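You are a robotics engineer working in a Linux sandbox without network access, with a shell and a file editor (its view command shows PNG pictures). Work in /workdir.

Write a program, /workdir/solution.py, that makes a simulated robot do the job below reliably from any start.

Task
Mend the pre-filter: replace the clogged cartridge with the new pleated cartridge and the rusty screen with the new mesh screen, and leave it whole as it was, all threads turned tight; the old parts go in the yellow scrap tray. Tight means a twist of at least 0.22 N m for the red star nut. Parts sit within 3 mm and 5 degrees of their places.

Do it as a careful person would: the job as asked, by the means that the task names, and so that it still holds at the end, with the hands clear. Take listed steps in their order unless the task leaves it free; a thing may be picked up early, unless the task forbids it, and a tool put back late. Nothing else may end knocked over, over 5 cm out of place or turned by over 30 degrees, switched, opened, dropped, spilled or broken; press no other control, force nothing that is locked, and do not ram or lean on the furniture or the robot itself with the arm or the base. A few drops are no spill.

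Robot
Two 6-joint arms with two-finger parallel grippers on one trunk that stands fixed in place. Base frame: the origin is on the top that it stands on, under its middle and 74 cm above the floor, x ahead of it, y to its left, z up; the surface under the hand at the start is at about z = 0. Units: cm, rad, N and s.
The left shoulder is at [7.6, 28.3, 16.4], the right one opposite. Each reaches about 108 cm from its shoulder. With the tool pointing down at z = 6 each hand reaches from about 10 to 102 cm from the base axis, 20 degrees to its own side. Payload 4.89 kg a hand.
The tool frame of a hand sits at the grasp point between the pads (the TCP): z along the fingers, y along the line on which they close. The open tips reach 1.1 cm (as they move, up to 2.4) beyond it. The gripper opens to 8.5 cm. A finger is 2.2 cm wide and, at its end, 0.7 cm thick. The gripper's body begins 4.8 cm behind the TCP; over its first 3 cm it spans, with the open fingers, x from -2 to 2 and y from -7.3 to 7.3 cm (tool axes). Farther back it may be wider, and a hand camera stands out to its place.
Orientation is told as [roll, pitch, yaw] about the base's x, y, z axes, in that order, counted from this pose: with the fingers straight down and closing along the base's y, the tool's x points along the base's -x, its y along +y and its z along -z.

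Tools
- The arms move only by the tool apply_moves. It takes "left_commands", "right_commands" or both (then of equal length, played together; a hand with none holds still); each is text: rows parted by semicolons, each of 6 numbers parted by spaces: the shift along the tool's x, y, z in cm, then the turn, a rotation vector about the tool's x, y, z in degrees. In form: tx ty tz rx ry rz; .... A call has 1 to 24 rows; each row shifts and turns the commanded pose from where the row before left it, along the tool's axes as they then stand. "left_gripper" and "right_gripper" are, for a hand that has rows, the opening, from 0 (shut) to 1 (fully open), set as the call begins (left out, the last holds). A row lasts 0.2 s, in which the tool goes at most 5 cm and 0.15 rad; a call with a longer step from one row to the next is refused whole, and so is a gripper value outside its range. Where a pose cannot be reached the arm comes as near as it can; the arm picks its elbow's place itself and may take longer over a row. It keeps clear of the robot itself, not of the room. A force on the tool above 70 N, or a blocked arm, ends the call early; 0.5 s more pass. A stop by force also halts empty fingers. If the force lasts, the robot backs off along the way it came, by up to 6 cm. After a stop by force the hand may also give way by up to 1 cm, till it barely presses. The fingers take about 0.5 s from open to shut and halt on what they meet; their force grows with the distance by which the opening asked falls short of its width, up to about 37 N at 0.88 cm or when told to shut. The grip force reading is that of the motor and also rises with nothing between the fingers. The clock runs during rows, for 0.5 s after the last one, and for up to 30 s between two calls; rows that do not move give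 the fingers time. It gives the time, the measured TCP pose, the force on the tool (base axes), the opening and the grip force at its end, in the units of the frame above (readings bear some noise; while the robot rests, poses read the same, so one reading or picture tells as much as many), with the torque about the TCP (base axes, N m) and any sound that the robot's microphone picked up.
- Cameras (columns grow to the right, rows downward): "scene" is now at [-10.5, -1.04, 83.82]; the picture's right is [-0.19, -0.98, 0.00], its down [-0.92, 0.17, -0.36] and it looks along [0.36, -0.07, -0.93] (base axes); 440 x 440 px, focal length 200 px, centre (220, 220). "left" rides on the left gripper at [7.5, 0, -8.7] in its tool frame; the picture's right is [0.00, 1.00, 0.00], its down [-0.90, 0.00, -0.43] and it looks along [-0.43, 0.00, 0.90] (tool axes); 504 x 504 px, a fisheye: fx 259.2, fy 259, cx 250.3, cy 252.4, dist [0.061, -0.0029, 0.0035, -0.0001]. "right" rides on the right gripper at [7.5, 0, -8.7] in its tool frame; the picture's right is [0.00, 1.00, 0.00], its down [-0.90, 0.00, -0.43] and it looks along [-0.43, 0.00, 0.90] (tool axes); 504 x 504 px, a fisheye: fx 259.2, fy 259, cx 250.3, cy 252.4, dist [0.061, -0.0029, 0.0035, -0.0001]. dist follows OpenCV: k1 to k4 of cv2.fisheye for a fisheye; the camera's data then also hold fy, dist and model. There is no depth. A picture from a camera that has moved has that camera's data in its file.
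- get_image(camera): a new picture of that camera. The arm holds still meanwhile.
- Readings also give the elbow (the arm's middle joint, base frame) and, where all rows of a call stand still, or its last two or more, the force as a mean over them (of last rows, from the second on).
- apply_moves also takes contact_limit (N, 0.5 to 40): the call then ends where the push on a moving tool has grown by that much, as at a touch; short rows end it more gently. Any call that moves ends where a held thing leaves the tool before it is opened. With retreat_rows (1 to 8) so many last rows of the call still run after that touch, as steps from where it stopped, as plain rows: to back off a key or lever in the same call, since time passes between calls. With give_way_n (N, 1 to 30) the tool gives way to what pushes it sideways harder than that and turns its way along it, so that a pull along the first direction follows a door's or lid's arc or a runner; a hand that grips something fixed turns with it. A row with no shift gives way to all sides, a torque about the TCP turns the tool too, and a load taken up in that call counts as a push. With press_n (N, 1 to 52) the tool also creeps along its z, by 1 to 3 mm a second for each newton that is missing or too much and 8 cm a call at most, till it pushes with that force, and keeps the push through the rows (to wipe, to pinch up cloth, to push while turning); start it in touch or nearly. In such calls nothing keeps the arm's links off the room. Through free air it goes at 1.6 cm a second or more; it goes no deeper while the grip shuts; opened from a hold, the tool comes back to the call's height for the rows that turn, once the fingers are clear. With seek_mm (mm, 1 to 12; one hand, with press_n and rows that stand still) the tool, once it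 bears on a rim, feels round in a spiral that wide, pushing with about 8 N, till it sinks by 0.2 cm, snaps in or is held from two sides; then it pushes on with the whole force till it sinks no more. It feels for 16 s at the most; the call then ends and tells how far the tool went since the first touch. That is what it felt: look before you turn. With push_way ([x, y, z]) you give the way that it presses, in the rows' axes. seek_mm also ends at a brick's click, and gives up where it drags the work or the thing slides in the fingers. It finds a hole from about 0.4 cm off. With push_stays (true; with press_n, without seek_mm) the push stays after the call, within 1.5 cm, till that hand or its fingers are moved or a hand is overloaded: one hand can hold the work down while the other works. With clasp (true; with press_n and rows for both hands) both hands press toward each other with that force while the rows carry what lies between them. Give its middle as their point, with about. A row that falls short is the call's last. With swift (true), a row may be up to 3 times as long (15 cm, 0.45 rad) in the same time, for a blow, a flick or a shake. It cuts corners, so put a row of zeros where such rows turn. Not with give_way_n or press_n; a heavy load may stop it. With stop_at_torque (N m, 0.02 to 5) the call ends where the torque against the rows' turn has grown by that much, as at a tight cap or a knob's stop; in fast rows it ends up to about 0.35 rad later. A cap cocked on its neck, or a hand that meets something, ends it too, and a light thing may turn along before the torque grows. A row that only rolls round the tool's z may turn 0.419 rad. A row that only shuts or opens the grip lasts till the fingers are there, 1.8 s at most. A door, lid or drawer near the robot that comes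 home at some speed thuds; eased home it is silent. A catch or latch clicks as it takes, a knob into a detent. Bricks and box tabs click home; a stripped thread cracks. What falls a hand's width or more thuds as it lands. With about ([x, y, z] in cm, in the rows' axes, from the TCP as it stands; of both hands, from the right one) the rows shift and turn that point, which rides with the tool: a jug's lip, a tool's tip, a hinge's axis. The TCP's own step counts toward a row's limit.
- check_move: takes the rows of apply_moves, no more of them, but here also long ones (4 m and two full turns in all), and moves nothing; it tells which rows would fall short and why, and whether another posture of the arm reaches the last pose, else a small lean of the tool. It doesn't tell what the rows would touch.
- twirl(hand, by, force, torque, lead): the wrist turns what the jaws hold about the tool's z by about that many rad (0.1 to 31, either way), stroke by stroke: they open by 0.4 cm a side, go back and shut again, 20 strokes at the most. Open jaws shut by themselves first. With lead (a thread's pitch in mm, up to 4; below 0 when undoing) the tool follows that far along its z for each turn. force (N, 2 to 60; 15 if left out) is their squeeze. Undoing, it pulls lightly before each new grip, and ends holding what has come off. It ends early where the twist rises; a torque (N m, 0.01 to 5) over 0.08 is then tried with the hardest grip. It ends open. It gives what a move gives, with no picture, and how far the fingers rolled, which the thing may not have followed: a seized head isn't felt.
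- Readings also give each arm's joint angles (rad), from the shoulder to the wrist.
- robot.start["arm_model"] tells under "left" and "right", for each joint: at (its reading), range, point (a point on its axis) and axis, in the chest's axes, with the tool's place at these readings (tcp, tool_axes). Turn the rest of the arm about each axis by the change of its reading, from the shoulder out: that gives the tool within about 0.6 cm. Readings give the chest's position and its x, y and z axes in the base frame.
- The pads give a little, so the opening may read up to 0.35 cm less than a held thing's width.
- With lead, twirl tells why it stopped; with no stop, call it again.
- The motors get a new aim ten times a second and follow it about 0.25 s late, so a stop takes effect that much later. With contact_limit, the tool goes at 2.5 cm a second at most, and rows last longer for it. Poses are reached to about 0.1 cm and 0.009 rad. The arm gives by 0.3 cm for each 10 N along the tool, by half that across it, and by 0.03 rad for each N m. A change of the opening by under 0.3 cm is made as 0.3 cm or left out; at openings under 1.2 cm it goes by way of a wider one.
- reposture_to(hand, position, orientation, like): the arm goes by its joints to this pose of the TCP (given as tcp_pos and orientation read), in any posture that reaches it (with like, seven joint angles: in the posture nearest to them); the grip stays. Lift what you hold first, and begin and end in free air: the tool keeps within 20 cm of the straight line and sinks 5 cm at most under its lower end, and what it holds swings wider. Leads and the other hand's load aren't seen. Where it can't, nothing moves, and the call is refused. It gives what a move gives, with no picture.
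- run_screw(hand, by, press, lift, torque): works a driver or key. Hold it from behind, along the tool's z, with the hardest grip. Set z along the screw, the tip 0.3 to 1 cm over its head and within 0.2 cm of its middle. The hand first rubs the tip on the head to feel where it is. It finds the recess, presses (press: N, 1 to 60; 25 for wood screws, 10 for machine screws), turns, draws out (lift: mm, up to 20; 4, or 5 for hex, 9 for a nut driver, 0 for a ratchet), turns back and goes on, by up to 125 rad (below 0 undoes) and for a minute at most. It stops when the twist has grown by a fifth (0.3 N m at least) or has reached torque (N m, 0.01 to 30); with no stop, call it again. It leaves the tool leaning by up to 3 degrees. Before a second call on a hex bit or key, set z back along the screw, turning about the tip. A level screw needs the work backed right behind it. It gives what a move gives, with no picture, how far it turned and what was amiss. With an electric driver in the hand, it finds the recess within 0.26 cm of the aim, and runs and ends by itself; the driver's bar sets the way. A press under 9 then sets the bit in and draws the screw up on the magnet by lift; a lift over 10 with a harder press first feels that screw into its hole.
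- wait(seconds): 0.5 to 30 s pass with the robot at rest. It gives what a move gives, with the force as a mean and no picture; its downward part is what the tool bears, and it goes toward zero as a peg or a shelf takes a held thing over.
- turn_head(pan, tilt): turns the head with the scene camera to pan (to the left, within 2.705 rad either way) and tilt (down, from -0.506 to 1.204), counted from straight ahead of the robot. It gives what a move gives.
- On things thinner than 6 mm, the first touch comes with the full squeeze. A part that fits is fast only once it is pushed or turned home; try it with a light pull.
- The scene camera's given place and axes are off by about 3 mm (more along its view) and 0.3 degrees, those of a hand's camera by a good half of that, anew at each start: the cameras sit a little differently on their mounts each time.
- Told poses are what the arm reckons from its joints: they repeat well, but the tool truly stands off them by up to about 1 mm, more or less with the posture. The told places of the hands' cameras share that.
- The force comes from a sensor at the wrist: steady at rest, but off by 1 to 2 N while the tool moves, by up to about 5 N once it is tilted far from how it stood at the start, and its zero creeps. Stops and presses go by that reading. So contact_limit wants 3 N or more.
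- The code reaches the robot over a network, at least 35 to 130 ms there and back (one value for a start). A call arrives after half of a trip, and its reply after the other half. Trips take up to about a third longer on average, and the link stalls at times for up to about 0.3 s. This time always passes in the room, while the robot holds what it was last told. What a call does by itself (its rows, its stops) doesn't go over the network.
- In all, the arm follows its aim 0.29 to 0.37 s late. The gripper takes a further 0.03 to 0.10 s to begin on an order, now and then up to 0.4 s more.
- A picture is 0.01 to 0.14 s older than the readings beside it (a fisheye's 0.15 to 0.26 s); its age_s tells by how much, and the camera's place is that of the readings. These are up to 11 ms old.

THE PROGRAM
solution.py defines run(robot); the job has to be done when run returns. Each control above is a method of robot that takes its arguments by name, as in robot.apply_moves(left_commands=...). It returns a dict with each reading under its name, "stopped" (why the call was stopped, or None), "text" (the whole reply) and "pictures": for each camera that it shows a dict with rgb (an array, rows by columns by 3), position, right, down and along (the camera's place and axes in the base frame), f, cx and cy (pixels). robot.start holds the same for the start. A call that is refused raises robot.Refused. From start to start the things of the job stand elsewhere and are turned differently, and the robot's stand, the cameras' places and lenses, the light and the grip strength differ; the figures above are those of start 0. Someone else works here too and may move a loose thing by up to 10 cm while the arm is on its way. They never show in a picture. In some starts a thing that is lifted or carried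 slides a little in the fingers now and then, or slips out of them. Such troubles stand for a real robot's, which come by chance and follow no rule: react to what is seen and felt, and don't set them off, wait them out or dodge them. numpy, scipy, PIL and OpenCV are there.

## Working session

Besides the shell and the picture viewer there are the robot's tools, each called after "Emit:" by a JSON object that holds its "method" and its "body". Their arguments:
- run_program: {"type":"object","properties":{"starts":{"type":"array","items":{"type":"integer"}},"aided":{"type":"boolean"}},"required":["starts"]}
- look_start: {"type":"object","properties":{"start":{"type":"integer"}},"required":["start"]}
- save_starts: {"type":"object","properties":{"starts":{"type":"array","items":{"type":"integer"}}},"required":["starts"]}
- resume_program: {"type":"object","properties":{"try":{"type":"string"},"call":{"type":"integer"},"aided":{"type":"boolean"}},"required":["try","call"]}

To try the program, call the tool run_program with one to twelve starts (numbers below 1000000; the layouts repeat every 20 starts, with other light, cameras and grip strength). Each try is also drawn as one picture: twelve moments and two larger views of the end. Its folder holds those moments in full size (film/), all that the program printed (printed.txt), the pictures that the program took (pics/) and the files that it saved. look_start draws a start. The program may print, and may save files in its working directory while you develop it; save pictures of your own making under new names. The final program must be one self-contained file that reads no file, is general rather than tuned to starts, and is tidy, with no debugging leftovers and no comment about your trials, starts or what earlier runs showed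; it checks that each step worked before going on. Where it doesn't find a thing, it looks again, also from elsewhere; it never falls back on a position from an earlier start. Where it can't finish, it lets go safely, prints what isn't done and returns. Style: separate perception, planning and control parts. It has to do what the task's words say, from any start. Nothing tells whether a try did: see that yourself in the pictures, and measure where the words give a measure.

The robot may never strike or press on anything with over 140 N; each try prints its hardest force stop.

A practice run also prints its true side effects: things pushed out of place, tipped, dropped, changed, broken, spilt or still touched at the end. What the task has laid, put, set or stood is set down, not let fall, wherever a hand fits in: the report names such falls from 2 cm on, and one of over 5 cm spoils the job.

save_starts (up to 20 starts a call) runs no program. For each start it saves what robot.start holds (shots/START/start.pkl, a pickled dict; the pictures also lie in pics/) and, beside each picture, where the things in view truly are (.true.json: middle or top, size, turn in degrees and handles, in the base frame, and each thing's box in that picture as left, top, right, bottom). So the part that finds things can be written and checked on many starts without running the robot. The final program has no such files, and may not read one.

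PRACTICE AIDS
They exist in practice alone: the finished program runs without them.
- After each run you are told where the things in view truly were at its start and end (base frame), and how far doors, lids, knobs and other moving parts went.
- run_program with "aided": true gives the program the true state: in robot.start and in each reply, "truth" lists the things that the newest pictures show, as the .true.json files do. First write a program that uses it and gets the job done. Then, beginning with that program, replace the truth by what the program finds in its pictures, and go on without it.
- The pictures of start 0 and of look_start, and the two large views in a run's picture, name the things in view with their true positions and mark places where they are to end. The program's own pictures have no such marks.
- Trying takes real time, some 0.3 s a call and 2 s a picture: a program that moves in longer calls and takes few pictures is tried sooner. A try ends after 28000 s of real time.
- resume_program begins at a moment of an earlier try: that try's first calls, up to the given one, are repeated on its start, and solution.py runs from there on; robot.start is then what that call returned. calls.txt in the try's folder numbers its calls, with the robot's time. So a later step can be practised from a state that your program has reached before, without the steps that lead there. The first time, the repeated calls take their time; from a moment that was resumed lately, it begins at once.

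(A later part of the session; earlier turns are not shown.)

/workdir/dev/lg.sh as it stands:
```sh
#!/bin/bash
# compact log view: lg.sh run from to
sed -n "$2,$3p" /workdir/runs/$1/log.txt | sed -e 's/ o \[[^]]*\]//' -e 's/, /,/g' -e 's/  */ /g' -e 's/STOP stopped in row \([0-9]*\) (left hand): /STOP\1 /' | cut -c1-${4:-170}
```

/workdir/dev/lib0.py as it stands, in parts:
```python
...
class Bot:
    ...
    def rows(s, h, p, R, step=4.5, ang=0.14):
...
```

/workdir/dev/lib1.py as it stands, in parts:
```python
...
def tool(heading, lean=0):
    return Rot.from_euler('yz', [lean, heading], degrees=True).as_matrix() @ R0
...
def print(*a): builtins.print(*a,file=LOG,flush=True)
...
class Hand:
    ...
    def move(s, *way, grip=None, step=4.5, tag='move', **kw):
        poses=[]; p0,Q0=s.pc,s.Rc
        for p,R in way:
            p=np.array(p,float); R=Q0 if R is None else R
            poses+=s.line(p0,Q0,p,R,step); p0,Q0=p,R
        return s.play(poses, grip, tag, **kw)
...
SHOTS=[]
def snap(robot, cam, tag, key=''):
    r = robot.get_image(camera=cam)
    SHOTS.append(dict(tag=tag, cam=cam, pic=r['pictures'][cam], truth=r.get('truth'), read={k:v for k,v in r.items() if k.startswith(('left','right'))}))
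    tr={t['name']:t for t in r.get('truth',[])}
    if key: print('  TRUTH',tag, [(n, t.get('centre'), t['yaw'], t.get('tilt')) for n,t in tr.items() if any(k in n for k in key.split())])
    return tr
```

```bash
cd /workdir/runs; ../dev/lg.sh 007_start11 86 300 400 | grep "^l t" | sed -e 's/ q7 [-0-9.]*//' -e 's/the force on the tool changed by as much.*//' -e 's/^l //' | grep -v "grip 5.20" | cut -c1-220 | sed -n '2,3p;6,9p;16,200p' | grep -v "spin.* w 5\.[12]"; cd ..; python3 - <<'EOF'
import pickle
S=pickle.load(open('runs/007_start11/shots.pkl','rb'))
print([(i,s['tag']) for i,s in enumerate(S)])
EOF
```

```text
t148.7 grip 5.60 err [0. 0. 0.] p [13.28,-13.5,6.6] F [0.7,-0.3,-0.8] T [0.0,0.11,-0.04] w 5.64 0.0 {'hardest press of base,trunk or arm so far': '100 N','stops so far': 1}
t150.4 move err [-0.02 0.02 -0. ] p [13.56,-13.85,26.18] F [0.9,0.8,-1.0] T [-0.16,0.13,-0.01] w 5.64 0.1 {'hardest press of base,trunk or arm so far': '100 N','stops so far': 1}
t160.5 grip 0.00 err [ 0.01 -0.05 0.09] p [17.16,5.45,8.77] F [1.0,-0.9,0.9] T [0.01,0.08,-0.05] w 4.35 33.6 {'hardest press of base,trunk or arm so far': '100 N','stops so far': 1}
t166.9 move err [0.08 0.02 0.03] p [17.23,5.52,22.81] F [0.6,-0.6,-0.5] T [0.01,0.08,-0.04] w 4.35 33.9 {'hardest press of base,trunk or arm so far': '100 N','stops so far': 1}
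t169.5 move err [ 0.09 -0.03 0.08] p [20.67,-13.9,26.26] F [0.5,1.1,-0.3] T [-0.11,0.06,0.05] w 4.35 34.0 {'hardest press of base,trunk or arm so far': '100 N','stops so far': 1}
t171.2 move err [ 0.04 -0.02 -0.04] p [20.62,-13.89,6.24] F [0.5,1.0,-0.9] T [-0.14,0.08,0.06] w 4.35 33.3 {'hardest press of base,trunk or arm so far': '100 N','stops so far': 1}
t184.4 grip 0.00 err [-0.06 0.07 0.01] p [25.69,22.77,4.74] F [0.7,-0.2,0.7] T [-0.05,0.0,0.01] w 0.0 27.5 {'hardest press of base,trunk or arm so far': '100 N','stops so far': 1}
t187.7 move err [-0.08 0.06 0.01] p [17.07,5.56,22.59] F [1.0,0.4,0.5] T [-0.1,0.03,0.07] w 0.0 27.9 {'hardest press of base,trunk or arm so far': '100 N','stops so far': 1}
t190.7 enter err [-0.04 0.07 0.02] p [17.11,5.57,20.4] F [1.2,0.0,0.9] T [-0.07,0.03,0.04] w 0.0 28.3 {'hardest press of base,trunk or arm so far': '100 N','stops so far': 1}
t192.0 slide err [-0.15 0.04 11.32] p [17.0,5.54,19.7] F [0.1,-0.4,1.9] T [-0.03,0.04,-0.02] w 0.0 27.3 STOP4 
t193.3 grip 6.20 err [0.13 0. 0.04] p [17.13,5.54,19.74] F [1.3,-1.1,1.0] T [0.06,0.05,-0.09] w 6.24 0.1 {'hardest press of base,trunk or arm so far': '100 N','stops so far': 1}
t194.2 move err [0.08 0.05 0.07] p [17.23,5.55,20.75] F [1.7,0.1,0.5] T [-0.07,0.12,0.01] w 6.24 0.0 {'hardest press of base,trunk or arm so far': '100 N','stops so far': 1}
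t197.2 move err [0.17 0.01 0.03] p [12.19,23.81,12.21] F [0.8,-0.3,1.6] T [-0.14,-0.04,0.05] w 6.24 0.0 {'hardest press of base,trunk or arm so far': '100 N','stops so far': 1}
t198.9 move err [-0.02 0.37 2.01] p [12.0,24.17,5.94] F [0.4,0.0,-0.1] T [-0.09,0.03,0.02] w 6.44 0.0 STOP4 the force on the tool passed its limit a {'hardest press of base,trunk or arm so far': '100 N','stops so far': '
t200.7 grip 0.00 err [-0.04 0.04 0.08] p [11.96,24.21,6.02] F [1.1,-0.1,1.0] T [-0.12,0.06,0.09] w 3.96 34.0 {'hardest press of base,trunk or arm so far': '100 N','stops so far': '2,the hardest at 79 N'}
t203.6 move err [-0.14 0.1 0.17] p [17.01,5.6,22.05] F [-0.2,0.4,1.1] T [-0.19,0.16,0.11] w 3.92 32.2 {'hardest press of base,trunk or arm so far': '100 N','stops so far': '2,the hardest at 79 N'}
t205.7 enter err [-0.16 0.09 1.36] p [16.99,5.59,21.04] F [-0.1,-0.7,-0.7] T [-0.01,0.08,-0.04] w 3.92 32.2 STOP7 
t217.3 seek err [-0.12 -0.08 -8.01] p [16.87,5.51,13.03] F [0.8,-0.2,0.4] T [-0.03,0.01,0.01] w 3.92 32.3 {'the left tool went since the first touch': [-0.08,-0.04,-6.68],'hardest press of base,trunk or arm so far': '100
t218.5 slide err [-0.26 0. 0.18] p [16.89,5.5,12.86] F [0.4,-0.7,0.1] T [-0.03,0.04,-0.01] w 3.92 31.9 STOP1 
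t219.6 grip 5.80 err [ 0.13 -0.02 -0.03] p [17.02,5.48,12.83] F [1.4,-0.3,1.2] T [-0.03,0.03,-0.01] w 5.75 0.0 {'hardest press of base,trunk or arm so far': '100 N','stops so far': '2,the hardest at 79 N'}
t220.9 move err [0.11 0.01 0.02] p [17.26,5.51,20.7] F [1.1,-0.7,-0.3] T [0.01,0.13,-0.06] w 5.75 0.0 {'hardest press of base,trunk or arm so far': '100 N','stops so far': '2,the hardest at 79 N'}
t224.1 move err [0.12 0.06 0.06] p [31.12,-19.44,16.76] F [0.1,0.8,0.4] T [-0.12,0.02,0.03] w 7.48 0.1 {'hardest press of base,trunk or arm so far': '100 N','stops so far': '2,the hardest at 79 N'}
t225.4 move err [0.12 0.05 0.08] p [31.12,-19.45,9.78] F [0.8,0.9,-0.4] T [-0.15,0.11,0.01] w 7.48 0.0 {'hardest press of base,trunk or arm so far': '100 N','stops so far': '2,the hardest at 79 N'}
t227.2 grip 0.00 err [0.1 0.07 0.13] p [31.1,-19.43,9.83] F [-1.0,1.9,2.7] T [-0.19,-0.07,0.02] w 5.6 34.3 {'hardest press of base,trunk or arm so far': '100 N','stops so far': '2,the hardest at 79 N'}
t230.3 move err [0.11 0.04 0. ] p [17.11,5.54,29.0] F [0.5,0.4,-0.9] T [-0.05,0.05,0.01] w 5.6 33.6 {'hardest press of base,trunk or arm so far': '100 N','stops so far': '2,the hardest at 79 N'}
t237.1 slide err [ 0.19 -0.03 3.27] p [17.19,5.47,16.97] F [0.6,1.2,-1.2] T [-0.2,0.05,0.0] w 5.6 33.3 STOP3 
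t244.3 seek err [ 0.08 -0.12 -2.57] p [17.27,5.35,14.4] F [0.1,-0.5,1.6] T [0.01,0.08,0.01] w 5.6 33.6 STOP2 it sank and bears again,or is held from {'the left tool went since the first touch': [0.06,-0.14,0.0],'hardest 
t245.5 grip 7.50 err [ 0. 0. -0.01] p [17.27,5.35,14.39] F [0.5,-0.1,0.5] T [0.0,0.07,0.0] w 7.52 0.1 {'hardest press of base,trunk or arm so far': '100 N','stops so far': '2,the hardest at 79 N'}
t247.0 move err [-0.02 0.05 -0.01] p [16.98,5.55,23.99] F [0.4,1.9,-1.1] T [-0.29,0.07,0.0] w 7.52 0.0 {'hardest press of base,trunk or arm so far': '100 N','stops so far': '2,the hardest at 79 N'}
t249.7 move err [ 0.04 0.09 -0.02] p [31.04,-8.41,9.58] F [0.9,0.9,-0.3] T [-0.14,0.13,0.01] w 4.4 0.1 {'hardest press of base,trunk or arm so far': '100 N','stops so far': '2,the hardest at 79 N'}
t251.1 move err [ 0.05 0.02 -0.03] p [31.15,-8.48,2.57] F [0.4,1.3,0.5] T [-0.19,0.05,0.02] w 4.4 0.1 {'hardest press of base,trunk or arm so far': '100 N','stops so far': '2,the hardest at 79 N'}
t252.8 grip 0.00 err [ 0.05 0.03 -0.02] p [31.15,-8.47,2.58] F [1.1,0.8,0.7] T [-0.13,0.15,0.02] w 2.6 34.3 {'hardest press of base,trunk or arm so far': '100 N','stops so far': '2,the hardest at 79 N'}
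t255.6 move err [0.02 0.08 0.03] p [17.02,5.58,23.03] F [0.4,0.6,0.5] T [-0.07,0.05,0.0] w 2.6 33.4 {'hardest press of base,trunk or arm so far': '100 N','stops so far': '2,the hardest at 79 N'}
t256.6 move err [ 0.05 0.05 -0.03] p [17.05,5.55,20.77] F [0.3,0.3,0.1] T [-0.06,0.04,0.01] w 2.6 33.7 {'hardest press of base,trunk or arm so far': '100 N','stops so far': '2,the hardest at 79 N'}
t258.8 slide err [ 0.08 -0.01 2.25] p [17.08,5.49,19.55] F [1.5,-0.3,0.2] T [-0.13,0.05,0.01] w 2.6 34.0 STOP9 
t265.8 seek err [ 0.06 -0.08 -1.71] p [17.14,5.41,17.84] F [-0.1,0.8,0.6] T [-0.07,0.0,0.0] w 2.6 33.8 STOP2 it sank and bears again,or is held from {'the left tool went since the first touch': [0.08,-0.09,0.0],'hardest 
t266.9 grip 4.40 err [0. 0. 0.] p [17.14,5.41,17.84] F [0.2,0.6,-0.1] T [-0.08,0.02,0.0] w 4.4 0.1 {'hardest press of base,trunk or arm so far': '100 N','stops so far': '2,the hardest at 79 N'}
t268.2 move err [ 0.01 0.02 -0.04] p [17.01,5.52,23.96] F [-0.3,1.6,-1.1] T [-0.23,-0.05,-0.01] w 4.4 0.0 {'hardest press of base,trunk or arm so far': '100 N','stops so far': '2,the hardest at 79 N'}
t270.8 move err [ 0.04 -0.02 -0. ] p [31.04,-1.52,9.6] F [0.1,0.7,0.2] T [-0.11,0.0,0.01] w 5.47 0.0 {'hardest press of base,trunk or arm so far': '100 N','stops so far': '2,the hardest at 79 N'}
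t272.1 move err [0.03 0.01 0.01] p [31.03,-1.49,2.61] F [0.4,0.8,0.0] T [-0.14,0.06,0.01] w 5.47 0.0 {'hardest press of base,trunk or arm so far': '100 N','stops so far': '2,the hardest at 79 N'}
t273.9 grip 0.00 err [ 0.03 0.02 -0.02] p [31.03,-1.48,2.58] F [0.2,1.3,0.1] T [-0.21,0.03,0.01] w 3.6 33.2 {'hardest press of base,trunk or arm so far': '100 N','stops so far': '2,the hardest at 79 N'}
t276.5 move err [-0.05 0.03 -0.02] p [16.95,5.53,22.98] F [0.6,0.8,-0.6] T [-0.11,0.07,-0.01] w 3.6 33.6 {'hardest press of base,trunk or arm so far': '100 N','stops so far': '2,the hardest at 79 N'}
t278.2 spin err [0. 0.01 0.06] p [17.0,5.51,23.06] F [0.8,1.2,-0.9] T [-0.17,0.11,-0.01] w 3.6 33.1 {'hardest press of base,trunk or arm so far': '100 N','stops so far': '2,the hardest at 79 N'}
t279.3 move err [ 0. -0.01 0.01] p [17.0,5.49,20.81] F [0.1,1.2,-0.3] T [-0.17,0.02,0.01] w 3.6 33.7 {'hardest press of base,trunk or arm so far': '100 N','stops so far': '2,the hardest at 79 N'}
t281.5 slide err [0. 0.01 1.34] p [17.0,5.51,19.64] F [0.4,1.1,1.3] T [-0.15,0.01,0.02] w 3.6 33.3 STOP8 
t282.5 move err [0. 0. 0.15] p [17.0,5.51,19.64] F [-0.3,1.5,3.5] T [-0.13,-0.02,0.01] w 3.6 33.7 {'hardest press of base,trunk or arm so far': '100 N','stops so far': '2,the hardest at 79 N'}
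t286.2 spin err [ 0.02 -0.03 0.13] p [17.02,5.48,19.51] F [-0.1,2.0,6.1] T [-0.04,0.08,0.04] w 3.6 33.4 {'hardest press of base,trunk or arm so far': '100 N','stops so far': '2,the hardest at 79 N'}
t293.2 grip 0.00 err [ 0.04 -0.05 -0.08] p [17.04,5.46,19.3] F [0.5,0.9,0.2] T [-0.13,0.04,0.01] w 3.6 33.8 {'hardest press of base,trunk or arm so far': '100 N','stops so far': '2,the hardest at 79 N'}
t297.2 spin err [ 0.02 -0.05 -0.09] p [17.02,5.46,19.19] F [0.3,0.7,-0.1] T [-0.08,0.0,0.05] w 3.6 33.9 {'hardest press of base,trunk or arm so far': '100 N','stops so far': '2,the hardest at 79 N'}
t303.9 grip 0.00 err [ 0.03 -0.04 -0.11] p [17.03,5.47,19.17] F [0.1,1.8,0.6] T [-0.25,-0.01,-0.01] w 3.51 33.7 {'hardest press of base,trunk or arm so far': '100 N','stops so far': '2,the hardest at 79 N'}
t309.2 spin err [ 0.03 -0.03 -0.11] p [17.03,5.48,19.06] F [0.7,1.0,0.2] T [-0.11,0.08,0.04] w 3.51 32.9 {'hardest press of base,trunk or arm so far': '100 N','stops so far': '2,the hardest at 79 N'}
t315.7 grip 0.00 err [ 0.04 -0.04 -0.14] p [17.04,5.47,19.03] F [0.5,0.0,0.4] T [-0.03,0.11,-0.03] w 3.44 33.3 {'hardest press of base,trunk or arm so far': '100 N','stops so far': '2,the hardest at 79 N'}
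t319.4 spin err [ 0.03 -0.04 -0.14] p [17.03,5.47,18.92] F [-0.2,1.8,3.3] T [-0.19,0.02,0.04] w 3.32 31.1 {'hardest press of base,trunk or arm so far': '100 N','stops so far': '2,the hardest at 79 N'}
t326.0 grip 0.00 err [ 0.03 -0.05 -0.18] p [17.03,5.46,18.88] F [-0.2,0.8,0.0] T [-0.11,-0.04,0.0] w 3.44 33.6 {'hardest press of base,trunk or arm so far': '100 N','stops so far': '2,the hardest at 79 N'}
t329.7 spin err [ 0.03 -0.05 -0.2 ] p [17.03,5.46,18.76] F [0.4,0.9,3.5] T [-0.03,0.07,0.04] w 3.44 34.0 {'hardest press of base,trunk or arm so far': '100 N','stops so far': '2,the hardest at 79 N'}
t336.2 grip 0.00 err [ 0.03 -0.05 -0.24] p [17.03,5.46,18.72] F [0.8,0.6,0.0] T [-0.09,0.11,0.0] w 3.51 33.1 {'hardest press of base,trunk or arm so far': '100 N','stops so far': '2,the hardest at 79 N'}
t339.9 spin err [ 0.01 -0.05 -0.24] p [17.01,5.46,18.61] F [0.1,1.2,3.1] T [-0.08,0.05,0.05] w 3.51 33.4 {'hardest press of base,trunk or arm so far': '100 N','stops so far': '2,the hardest at 79 N'}
t346.5 grip 0.00 err [ 0.04 -0.06 -0.25] p [17.04,5.45,18.6] F [1.0,0.3,-0.1] T [-0.03,0.14,0.01] w 3.56 33.0 {'hardest press of base,trunk or arm so far': '100 N','stops so far': '2,the hardest at 79 N'}
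t350.6 spin err [ 0.04 -0.04 -0.25] p [17.04,5.47,18.49] F [0.9,0.3,-0.1] T [-0.08,0.1,0.05] w 3.56 33.4 STOP15 the torque grew by the amount asked; th {'hardest press of base,trunk or arm so far': '100 N','stops so far'
t351.9 hold err [0. 0. 0.] p [17.04,5.47,18.49] F [0.6,0.4,-0.3] T [-0.04,0.07,-0.01] w 3.56 33.8 {'hardest press of base,trunk or arm so far': '100 N','stops so far': '2,the hardest at 79 N'}
t357.7 tight err [ 0. 0. -0.01] p [17.04,5.47,18.48] F [0.5,0.0,0.1] T [0.01,0.04,-0.13] w 3.56 33.8 STOP11 the torque grew by the amount asked; th {'hardest press of base,trunk or arm so far': '100 N','stops so far': '2
t359.0 hold err [0. 0. 0.] p [17.04,5.47,18.48] F [0.5,0.0,0.1] T [0.02,0.05,-0.11] w 3.56 33.5 {'hardest press of base,trunk or arm so far': '100 N','stops so far': '2,the hardest at 79 N'}
t360.0 tight err [0. 0. 0.] p [17.04,5.47,18.48] F [1.1,0.2,0.2] T [-0.13,0.12,-0.29] w 3.56 33.6 STOP3 the torque grew by the amount asked; the {'hardest press of base,trunk or arm so far': '100 N','stops so far': '2,th
t361.3 hold err [0. 0. 0.] p [17.04,5.47,18.48] F [0.7,1.1,0.6] T [-0.1,0.08,-0.21] w 3.56 33.8 {'hardest press of base,trunk or arm so far': '100 N','stops so far': '2,the hardest at 79 N'}
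t362.4 tight err [0. 0. 0.] p [17.04,5.47,18.48] F [0.9,1.0,0.4] T [-0.11,0.05,-0.23] w 3.56 33.8 STOP3 the torque grew by the amount asked; the {'hardest press of base,trunk or arm so far': '100 N','stops so far': '2,th
t363.4 grip 5.50 err [ 0. -0.01 0. ] p [17.04,5.46,18.48] F [0.6,0.8,0.4] T [-0.13,0.07,0.01] w 5.56 0.1 {'hardest press of base,trunk or arm so far': '100 N','stops so far': '2,the hardest at 79 N'}
t364.6 move err [ 0.01 -0.03 -0.01] p [17.01,5.47,25.99] F [0.4,0.6,-1.2] T [-0.08,0.05,-0.01] w 5.56 0.0 {'hardest press of base,trunk or arm so far': '100 N','stops so far': '2,the hardest at 79 N'}
[(0, 'survey'), (1, 'scene'), (2, 'nut top'), (3, 'nut hover'), (4, 'nut hover'), (5, 'nut grip'), (6, 'nut held'), (7, 'nut held'), (8, 'nut parked'), (9, 'collar hover'), (10, 'collar pre'), (11, 'collar grip'), (12, 'collar held'), (13, 'collar parked'), (14, 'dome hover'), (15, 'dome pre'), (16, 'dome grip'), (17, 'dome held'), (18, 'dome held'), (19, 'dome parked'), (20, 'parked'), (21, 'dome parked'), (22, 'rusty screen hover'), (23, 'rusty screen pre'), (24, 'rusty screen grip'), (25, 'rusty screen held'), (26, 'rusty screen over tray'), (27, 'rusty screen in tray'), (28, 'clogged cartridge hover'), (29, 'clogged cartridge pre'), (30, 'clogged cartridge grip'), (31, 'clogged cartridge held'), (32, 'clogged cartridge over tray'), (33, 'clogged cartridge in tray'), (34, 'rod'), (35, 'pleated cartridge hover'), (36, 'pleated cartridge pre'), (37, 'pleated cartridge grip'), (38, 'pleated cartridge over rod'), (39, 'pleated cartridge entered'), (40, 'pleated cartridge seated'), (41, 'pleated cartridge left'), (42, 'mesh screen hover'), (43, 'mesh screen pre'), (44, 'mesh screen grip'), (45, 'mesh screen over rod'), (46, 'mesh screen entered'), (47, 'mesh screen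 sought'), (48, 'mesh screen seated'), (49, 'mesh screen left'), (50, 'dome hover2'), (51, 'dome pre2'), (52, 'dome grip2'), (53, 'dome over rod'), (54, 'dome seated'), (55, 'dome sought'), (56, 'dome left'), (57, 'collar hover2'), (58, 'collar pre2'), (59, 'collar grip2'), (60, 'collar over rod'), (61, 'collar seated'), (62, 'collar sought'), (63, 'collar left'), (64, 'nut hover2'), (65, 'nut pre2'), (66, 'nut grip2'), (67, 'nut over rod'), (68, 'nut seated'), (69, 'screwing'), (70, 'screwing'), (71, 'screwing'), (72, 'screwing'), (73, 'screwing'), (74, 'screwing'), (75, 'screwing'), (76, 'end')]
```

```bash
cd /workdir; cat > dev/sm.py <<'EOF'
import sys, pickle
from PIL import Image, ImageDraw
# sm.py run cols size crop idx...
S=pickle.load(open(f'/workdir/runs/{sys.argv[1]}/shots.pkl','rb'))
cols,size=int(sys.argv[2]),int(sys.argv[3]); crop=tuple(int(v) for v in sys.argv[4].split(','))
idx=[int(v) for v in sys.argv[5:]]
h=int(size*(crop[3]-crop[1])/(crop[2]-crop[0]))
W=Image.new('RGB',(cols*size,((len(idx)+cols-1)//cols)*h))
for k,i in enumerate(idx):
    im=Image.fromarray(S[i]['pic']['rgb']).crop(crop).resize((size,h),Image.LANCZOS)
    ImageDraw.Draw(im).text((3,3),'%d %s'%(i,S[i]['tag']),fill=(255,255,0)); W.paste(im,((k%cols)*size,(k//cols)*h))
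W.save('/workdir/v/a.png')
EOF
python3 dev/sm.py 007_start11 5 360 130,170,370,410 2 5 8 9 11 13 14 16 18 19 22 24 28 30 31 34 35 42 45 49; ../workdir/dev/lg.sh 007_start11 86 88 400; grep "TRUTH pleated cartridge \(hover\|pre\)" runs/007_start11/log.txt | cut -c1-120
```

```text
l t147.6 touch err [-0.3 0.37 3.02] p [13.28,-13.5,6.6] F [0.8,-0.3,-1.3] T [-0.02,0.14,-0.06] w 3.96 33.1 q7 2.07 STOP4 the arm was blocked (forearm on somethin {'the left forearm leant on something,up to 102 N': '','hardest press of base,trunk or arm so far': '100 N','stops so far': 1}
l t148.7 grip 5.60 err [0. 0. 0.] p [13.28,-13.5,6.6] F [0.7,-0.3,-0.8] T [0.0,0.11,-0.04] w 5.64 0.0 q7 2.07 {'hardest press of base,trunk or arm so far': '100 N','stops so far': 1}
l t150.4 move err [-0.02 0.02 -0. ] p [13.56,-13.85,26.18] F [0.9,0.8,-1.0] T [-0.16,0.13,-0.01] w 5.64 0.1 q7 2.072 {'hardest press of base,trunk or arm so far': '100 N','stops so far': 1}
  TRUTH pleated cartridge hover [('pleated cartridge', [25.6, 22.7, 3.4], 95.0, 0), ('clogged cartridge', [20.7, -13.9, 
  TRUTH pleated cartridge pre [('pleated cartridge', [17.1, 25.1, 3.4], 88.0, 0), ('clogged cartridge', [20.7, -13.9, 3.
```

View /workdir/v/a.png

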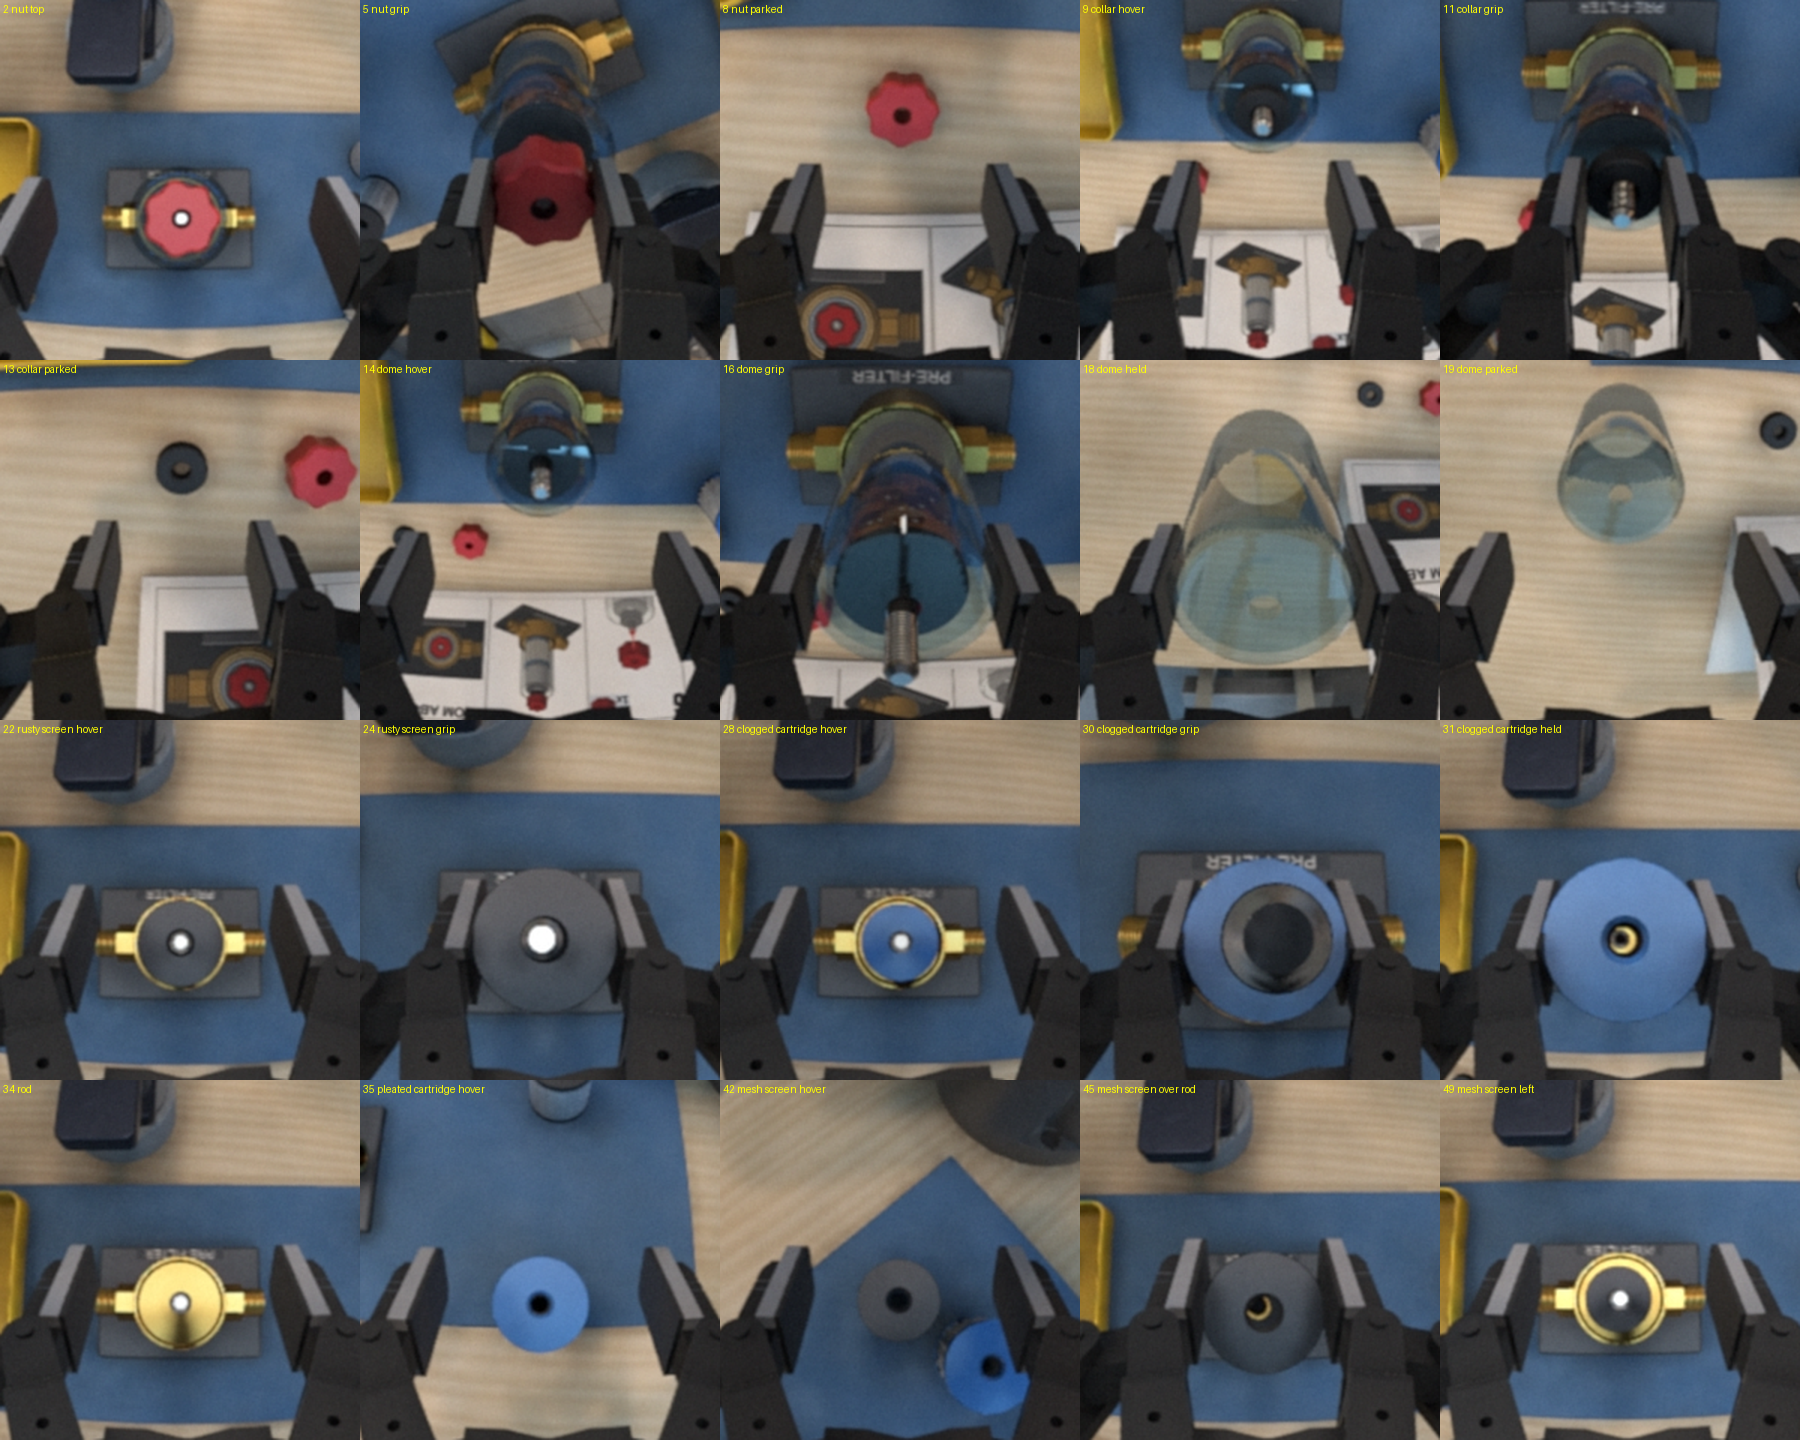

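```bash
cd /workdir/dev && cat > e7.py <<'EOF'
def chk(L, poses):
    p0, Q0 = L.pc, L.Rc; rows=[]
    for p, R in poses:
        p=np.array(p,float)
        rows.append(np.r_[Q0.T@(p-p0), np.degrees(Rot.from_matrix(Q0.T@R).as_rotvec())]); p0,Q0=p,R
    return L.r.check_move(**{L.side+'_commands': ';'.join(' '.join('%.3f'%v for v in r) for r in rows)})['text']
def run(robot):
    L,R=Hand(robot,'left'),Hand(robot,'right')
    which={46.25:0,47.82:1,55.79:2,44.95:3,45.76:4,49.75:5}[robot.start['left_tcp_pos'][0]]
    if which==0:
        R.move(([30,-14,30],tool(0,0))); L.move(([30,10,38],tool(0)),([30,2,30],tool(-90,-45)))
        snap(robot,'left','grip side'); R.move(([30,-14,30],tool(90,0)),grip=6); snap(robot,'left','grip front'); L.move(([30,20,40],tool(0,0)))
    R.move(([R.p[0],R.p[1],44],None),([45,-50,44],tool(-30)),([20,-78,44],tool(-80)))
    print(R.q)
    if which==0:
        snap(robot,'scene','s'); robot.turn_head(pan=-1.3,tilt=0.6); snap(robot,'scene','right side'); robot.turn_head(pan=0,tilt=1.204); snap(robot,'scene','s')
    L.move(([L.p[0],L.p[1],38],None),([26,8,30],tool(-40)))
    pts=[(x,y,4.5,40) for x in (4,9,14,19,25,32) for y in (5,11,17,23,29,34)]+[(17,y,8.6,40) for y in (5.5,.5,-4.5)]+[(x,y,4.5,40) for x in (13,21) for y in (-14,-19,-24)]+[(x,y,2.6,0) for x in (9,17,25,32) for y in (-34,-24,-12,10,18,26)]
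    out=[]
    for P in pts[which::6]:
        for hd in range(-220,141,20 if P[3] else 45):
            t=chk(L,[([26,8,30],tool((hd-40)/2,0)),([26,8,30],tool(hd,P[3])),((P[0],P[1],26),tool(hd,P[3])),(P[:3],tool(hd,P[3]))])
            out.append((P,hd,t))
    pickle.dump(dict(out=out,q=L.q,qr=R.q,model=robot.start['arm_model']),open('reach.pkl','wb'))
    pickle.dump(SHOTS, open('shots.pkl','wb'))
EOF
cat lib1.py e7.py > ../solution.py
```

```text
(no output)
```

Emit:
{"method": "run_program", "body": {"starts": [1,2,3,4,5,6]}}

```text
start 1: the program ran to its end; ended at 47 s after 203 calls; force stops 0; side effects: none; picture: runs/008_start1/film.png
truly, at the start (base frame, cm): pleated cartridge middle [10.1, 23.6, 3.4], turned 62.0 degrees; mesh screen middle [22.3, 25.6, 2.9], turned 178.0 degrees; clear sight dome middle [17.0, 5.5, 9.9], turned -90.0 degrees; black sealing collar middle [17.0, 5.5, 15.8], turned -90.0 degrees; red star nut middle [17.0, 5.5, 17.2], turned -90.0 degrees; clogged cartridge middle [17.0, 5.5, 7.4], turned -90.0 degrees; rusty screen middle [17.0, 5.5, 12.4], turned -90.0 degrees; scrap tray top [17.0, -14.0, 1.0], turned -90.0 degrees; pre-filter leaflet middle [49.0, 5.9, 13.3], turned -95.0 degrees
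truly, at the end (base frame, cm): pleated cartridge middle [10.1, 23.6, 3.4], turned 62.0 degrees; mesh screen middle [22.3, 25.6, 2.9], turned 178.0 degrees; clear sight dome middle [17.0, 5.5, 9.9], turned -90.0 degrees; black sealing collar middle [17.0, 5.5, 15.8], turned -90.0 degrees; red star nut middle [17.0, 5.5, 17.2], turned -90.0 degrees; clogged cartridge middle [17.0, 5.5, 7.4], turned -90.0 degrees; rusty screen middle [17.0, 5.5, 12.4], turned -90.0 degrees; scrap tray top [17.0, -14.0, 1.0], turned -90.0 degrees; brass pre-filter head middle [17.0, 5.5, 9.2], turned -90.0 degrees; blue service board middle [17.0, 5.5, 0.3], turned -90.0 degrees; pre-filter leaflet middle [49.0, 5.9, 13.3], turned -95.0 degrees; yellow scrap tray middle [17.0, -14.0, 2.1], turned -90.0 degrees

start 2: the program ran to its end; ended at 27 s after 190 calls; force stops 0; side effects: none; picture: runs/008_start2/film.png
truly, at the start (base frame, cm): pleated cartridge middle [28.1, 22.7, 3.2], turned 70.0 degrees; mesh screen middle [10.4, 24.6, 2.9], turned 147.0 degrees; clear sight dome middle [17.0, 0.5, 9.9], turned -90.0 degrees; black sealing collar middle [17.0, 0.5, 15.8], turned -90.0 degrees; red star nut middle [17.0, 0.5, 17.2], turned -90.0 degrees; clogged cartridge middle [17.0, 0.5, 7.4], turned -90.0 degrees; rusty screen middle [17.0, 0.5, 12.4], turned -90.0 degrees; scrap tray top [17.0, -19.0, 1.0], turned -90.0 degrees; pre-filter leaflet middle [48.1, 5.3, 13.3], turned -91.0 degrees
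truly, at the end (base frame, cm): pleated cartridge middle [28.1, 22.7, 3.2], turned 70.0 degrees; mesh screen middle [10.4, 24.6, 2.9], turned 147.0 degrees; clear sight dome middle [17.0, 0.5, 9.9], turned -90.0 degrees; black sealing collar middle [17.0, 0.5, 15.8], turned -90.0 degrees; red star nut middle [17.0, 0.5, 17.2], turned -90.0 degrees; clogged cartridge middle [17.0, 0.5, 7.4], turned -90.0 degrees; rusty screen middle [17.0, 0.5, 12.4], turned -90.0 degrees; scrap tray top [17.0, -19.0, 1.0], turned -90.0 degrees; brass pre-filter head middle [17.0, 0.5, 9.2], turned -90.0 degrees; pre-filter leaflet middle [48.1, 5.3, 13.3], turned -91.0 degrees; blue service board middle [17.0, 0.5, 0.3], turned -90.0 degrees; yellow scrap tray middle [17.0, -19.0, 2.1], turned -90.0 degrees

start 3: the program ran to its end; ended at 26 s after 190 calls; force stops 0; side effects: none; picture: runs/008_start3/film.png
truly, at the start (base frame, cm): pleated cartridge middle [12.1, 21.3, 3.4], turned -164.0 degrees; mesh screen middle [10.2, 11.3, 2.9], turned -126.0 degrees; clear sight dome middle [17.0, 0.5, 9.9], turned -90.0 degrees; red star nut middle [17.0, 0.5, 17.2], turned -90.0 degrees; clogged cartridge middle [17.0, 0.5, 7.4], turned -90.0 degrees; rusty screen middle [17.0, 0.5, 12.4], turned -90.0 degrees; scrap tray top [17.0, -19.0, 1.0], turned -90.0 degrees; pre-filter leaflet middle [49.6, 10.3, 13.3], turned -103.0 degrees
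truly, at the end (base frame, cm): pleated cartridge middle [12.1, 21.3, 3.4], turned -164.0 degrees; mesh screen middle [10.2, 11.3, 2.9], turned -126.0 degrees; clear sight dome middle [17.0, 0.5, 9.9], turned -90.0 degrees; red star nut middle [17.0, 0.5, 17.2], turned -90.0 degrees; clogged cartridge middle [17.0, 0.5, 7.4], turned -90.0 degrees; rusty screen middle [17.0, 0.5, 12.4], turned -90.0 degrees; scrap tray top [17.0, -19.0, 1.0], turned -90.0 degrees; brass pre-filter head middle [17.0, 0.5, 9.2], turned -90.0 degrees; pre-filter leaflet middle [49.6, 10.3, 13.3], turned -103.0 degrees; blue service board middle [17.0, 0.5, 0.3], turned -90.0 degrees; yellow scrap tray middle [17.0, -19.0, 2.1], turned -90.0 degrees

start 4: the program ran to its end; ended at 14 s after 171 calls; force stops 0; side effects: none; picture: runs/008_start4/film.png
truly, at the start (base frame, cm): pleated cartridge middle [13.4, 17.5, 3.4], turned -74.0 degrees; mesh screen middle [28.3, 23.1, 2.6], turned 82.0 degrees; clear sight dome middle [17.0, 0.5, 9.9], turned -90.0 degrees; black sealing collar middle [17.0, 0.5, 15.8], turned -90.0 degrees; red star nut middle [17.0, 0.5, 17.2], turned -90.0 degrees; clogged cartridge middle [17.0, 0.5, 7.4], turned -90.0 degrees; rusty screen middle [17.0, 0.5, 12.4], turned -90.0 degrees; scrap tray top [17.0, -19.0, 1.0], turned -90.0 degrees; pre-filter leaflet middle [48.8, 7.5, 13.3], turned -83.0 degrees
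truly, at the end (base frame, cm): pleated cartridge middle [13.4, 17.5, 3.4], turned -74.0 degrees; mesh screen middle [28.3, 23.1, 2.6], turned 82.0 degrees; clear sight dome middle [17.0, 0.5, 9.9], turned -90.0 degrees; black sealing collar middle [17.0, 0.5, 15.8], turned -90.0 degrees; red star nut middle [17.0, 0.5, 17.2], turned -90.0 degrees; clogged cartridge middle [17.0, 0.5, 7.4], turned -90.0 degrees; rusty screen middle [17.0, 0.5, 12.4], turned -90.0 degrees; scrap tray top [17.0, -19.0, 1.0], turned -90.0 degrees; brass pre-filter head middle [17.0, 0.5, 9.2], turned -90.0 degrees; pre-filter leaflet middle [48.8, 7.5, 13.3], turned -83.0 degrees; blue service board middle [17.0, 0.5, 0.3], turned -90.0 degrees; yellow scrap tray middle [17.0, -19.0, 2.1], turned -90.0 degrees

start 5: the program ran to its end; ended at 18 s after 171 calls; force stops 0; side effects: none; picture: runs/008_start5/film.png
truly, at the start (base frame, cm): pleated cartridge middle [9.2, 6.3, 3.4], turned -179.0 degrees; mesh screen middle [12.9, 15.2, 2.9], turned 91.0 degrees; clear sight dome middle [17.0, -4.5, 9.9], turned -90.0 degrees; black sealing collar middle [17.0, -4.5, 15.8], turned -90.0 degrees; red star nut middle [17.0, -4.5, 17.2], turned -90.0 degrees; clogged cartridge middle [17.0, -4.5, 7.4], turned -90.0 degrees; rusty screen middle [17.0, -4.5, 12.4], turned -90.0 degrees; scrap tray top [17.0, -24.0, 1.0], turned -90.0 degrees; pre-filter leaflet middle [45.4, 0.7, 13.3], turned -91.0 degrees
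truly, at the end (base frame, cm): pleated cartridge middle [9.2, 6.3, 3.4], turned -179.0 degrees; mesh screen middle [12.9, 15.2, 2.9], turned 91.0 degrees; clear sight dome middle [17.0, -4.5, 9.9], turned -90.0 degrees; black sealing collar middle [17.0, -4.5, 15.8], turned -90.0 degrees; red star nut middle [17.0, -4.5, 17.2], turned -90.0 degrees; clogged cartridge middle [17.0, -4.5, 7.4], turned -90.0 degrees; rusty screen middle [17.0, -4.5, 12.4], turned -90.0 degrees; scrap tray top [17.0, -24.0, 1.0], turned -90.0 degrees; pre-filter leaflet middle [45.4, 0.7, 13.3], turned -91.0 degrees; brass pre-filter head middle [17.0, -4.5, 9.2], turned -90.0 degrees; blue service board middle [17.0, -4.5, 0.3], turned -90.0 degrees; yellow scrap tray middle [17.0, -24.0, 2.1], turned -90.0 degrees

start 6: the program ran to its end; ended at 27 s after 171 calls; force stops 0; side effects: none; picture: runs/008_start6/film.png
truly, at the start (base frame, cm): pleated cartridge middle [9.9, 19.4, 3.4], turned -105.0 degrees; mesh screen middle [28.0, 21.6, 2.7], turned 124.0 degrees; clear sight dome middle [17.0, 0.5, 9.9], turned -90.0 degrees; black sealing collar middle [17.0, 0.5, 15.8], turned -90.0 degrees; red star nut middle [17.0, 0.5, 17.2], turned -90.0 degrees; clogged cartridge middle [17.0, 0.5, 7.4], turned -90.0 degrees; rusty screen middle [17.0, 0.5, 12.4], turned -90.0 degrees; scrap tray top [17.0, -19.0, 1.0], turned -90.0 degrees; pre-filter leaflet middle [49.2, 6.8, 13.3], turned -97.0 degrees
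truly, at the end (base frame, cm): pleated cartridge middle [9.9, 19.4, 3.4], turned -105.0 degrees; mesh screen middle [28.0, 21.6, 2.7], turned 124.0 degrees; clear sight dome middle [17.0, 0.5, 9.9], turned -90.0 degrees; red star nut middle [17.0, 0.5, 17.2], turned -90.0 degrees; clogged cartridge middle [17.0, 0.5, 7.4], turned -90.0 degrees; rusty screen middle [17.0, 0.5, 12.4], turned -90.0 degrees; scrap tray top [17.0, -19.0, 1.0], turned -90.0 degrees; brass pre-filter head middle [17.0, 0.5, 9.2], turned -90.0 degrees; pre-filter leaflet middle [49.2, 6.8, 13.3], turned -97.0 degrees; blue service board middle [17.0, 0.5, 0.3], turned -90.0 degrees; yellow scrap tray middle [17.0, -19.0, 2.1], turned -90.0 degrees
```

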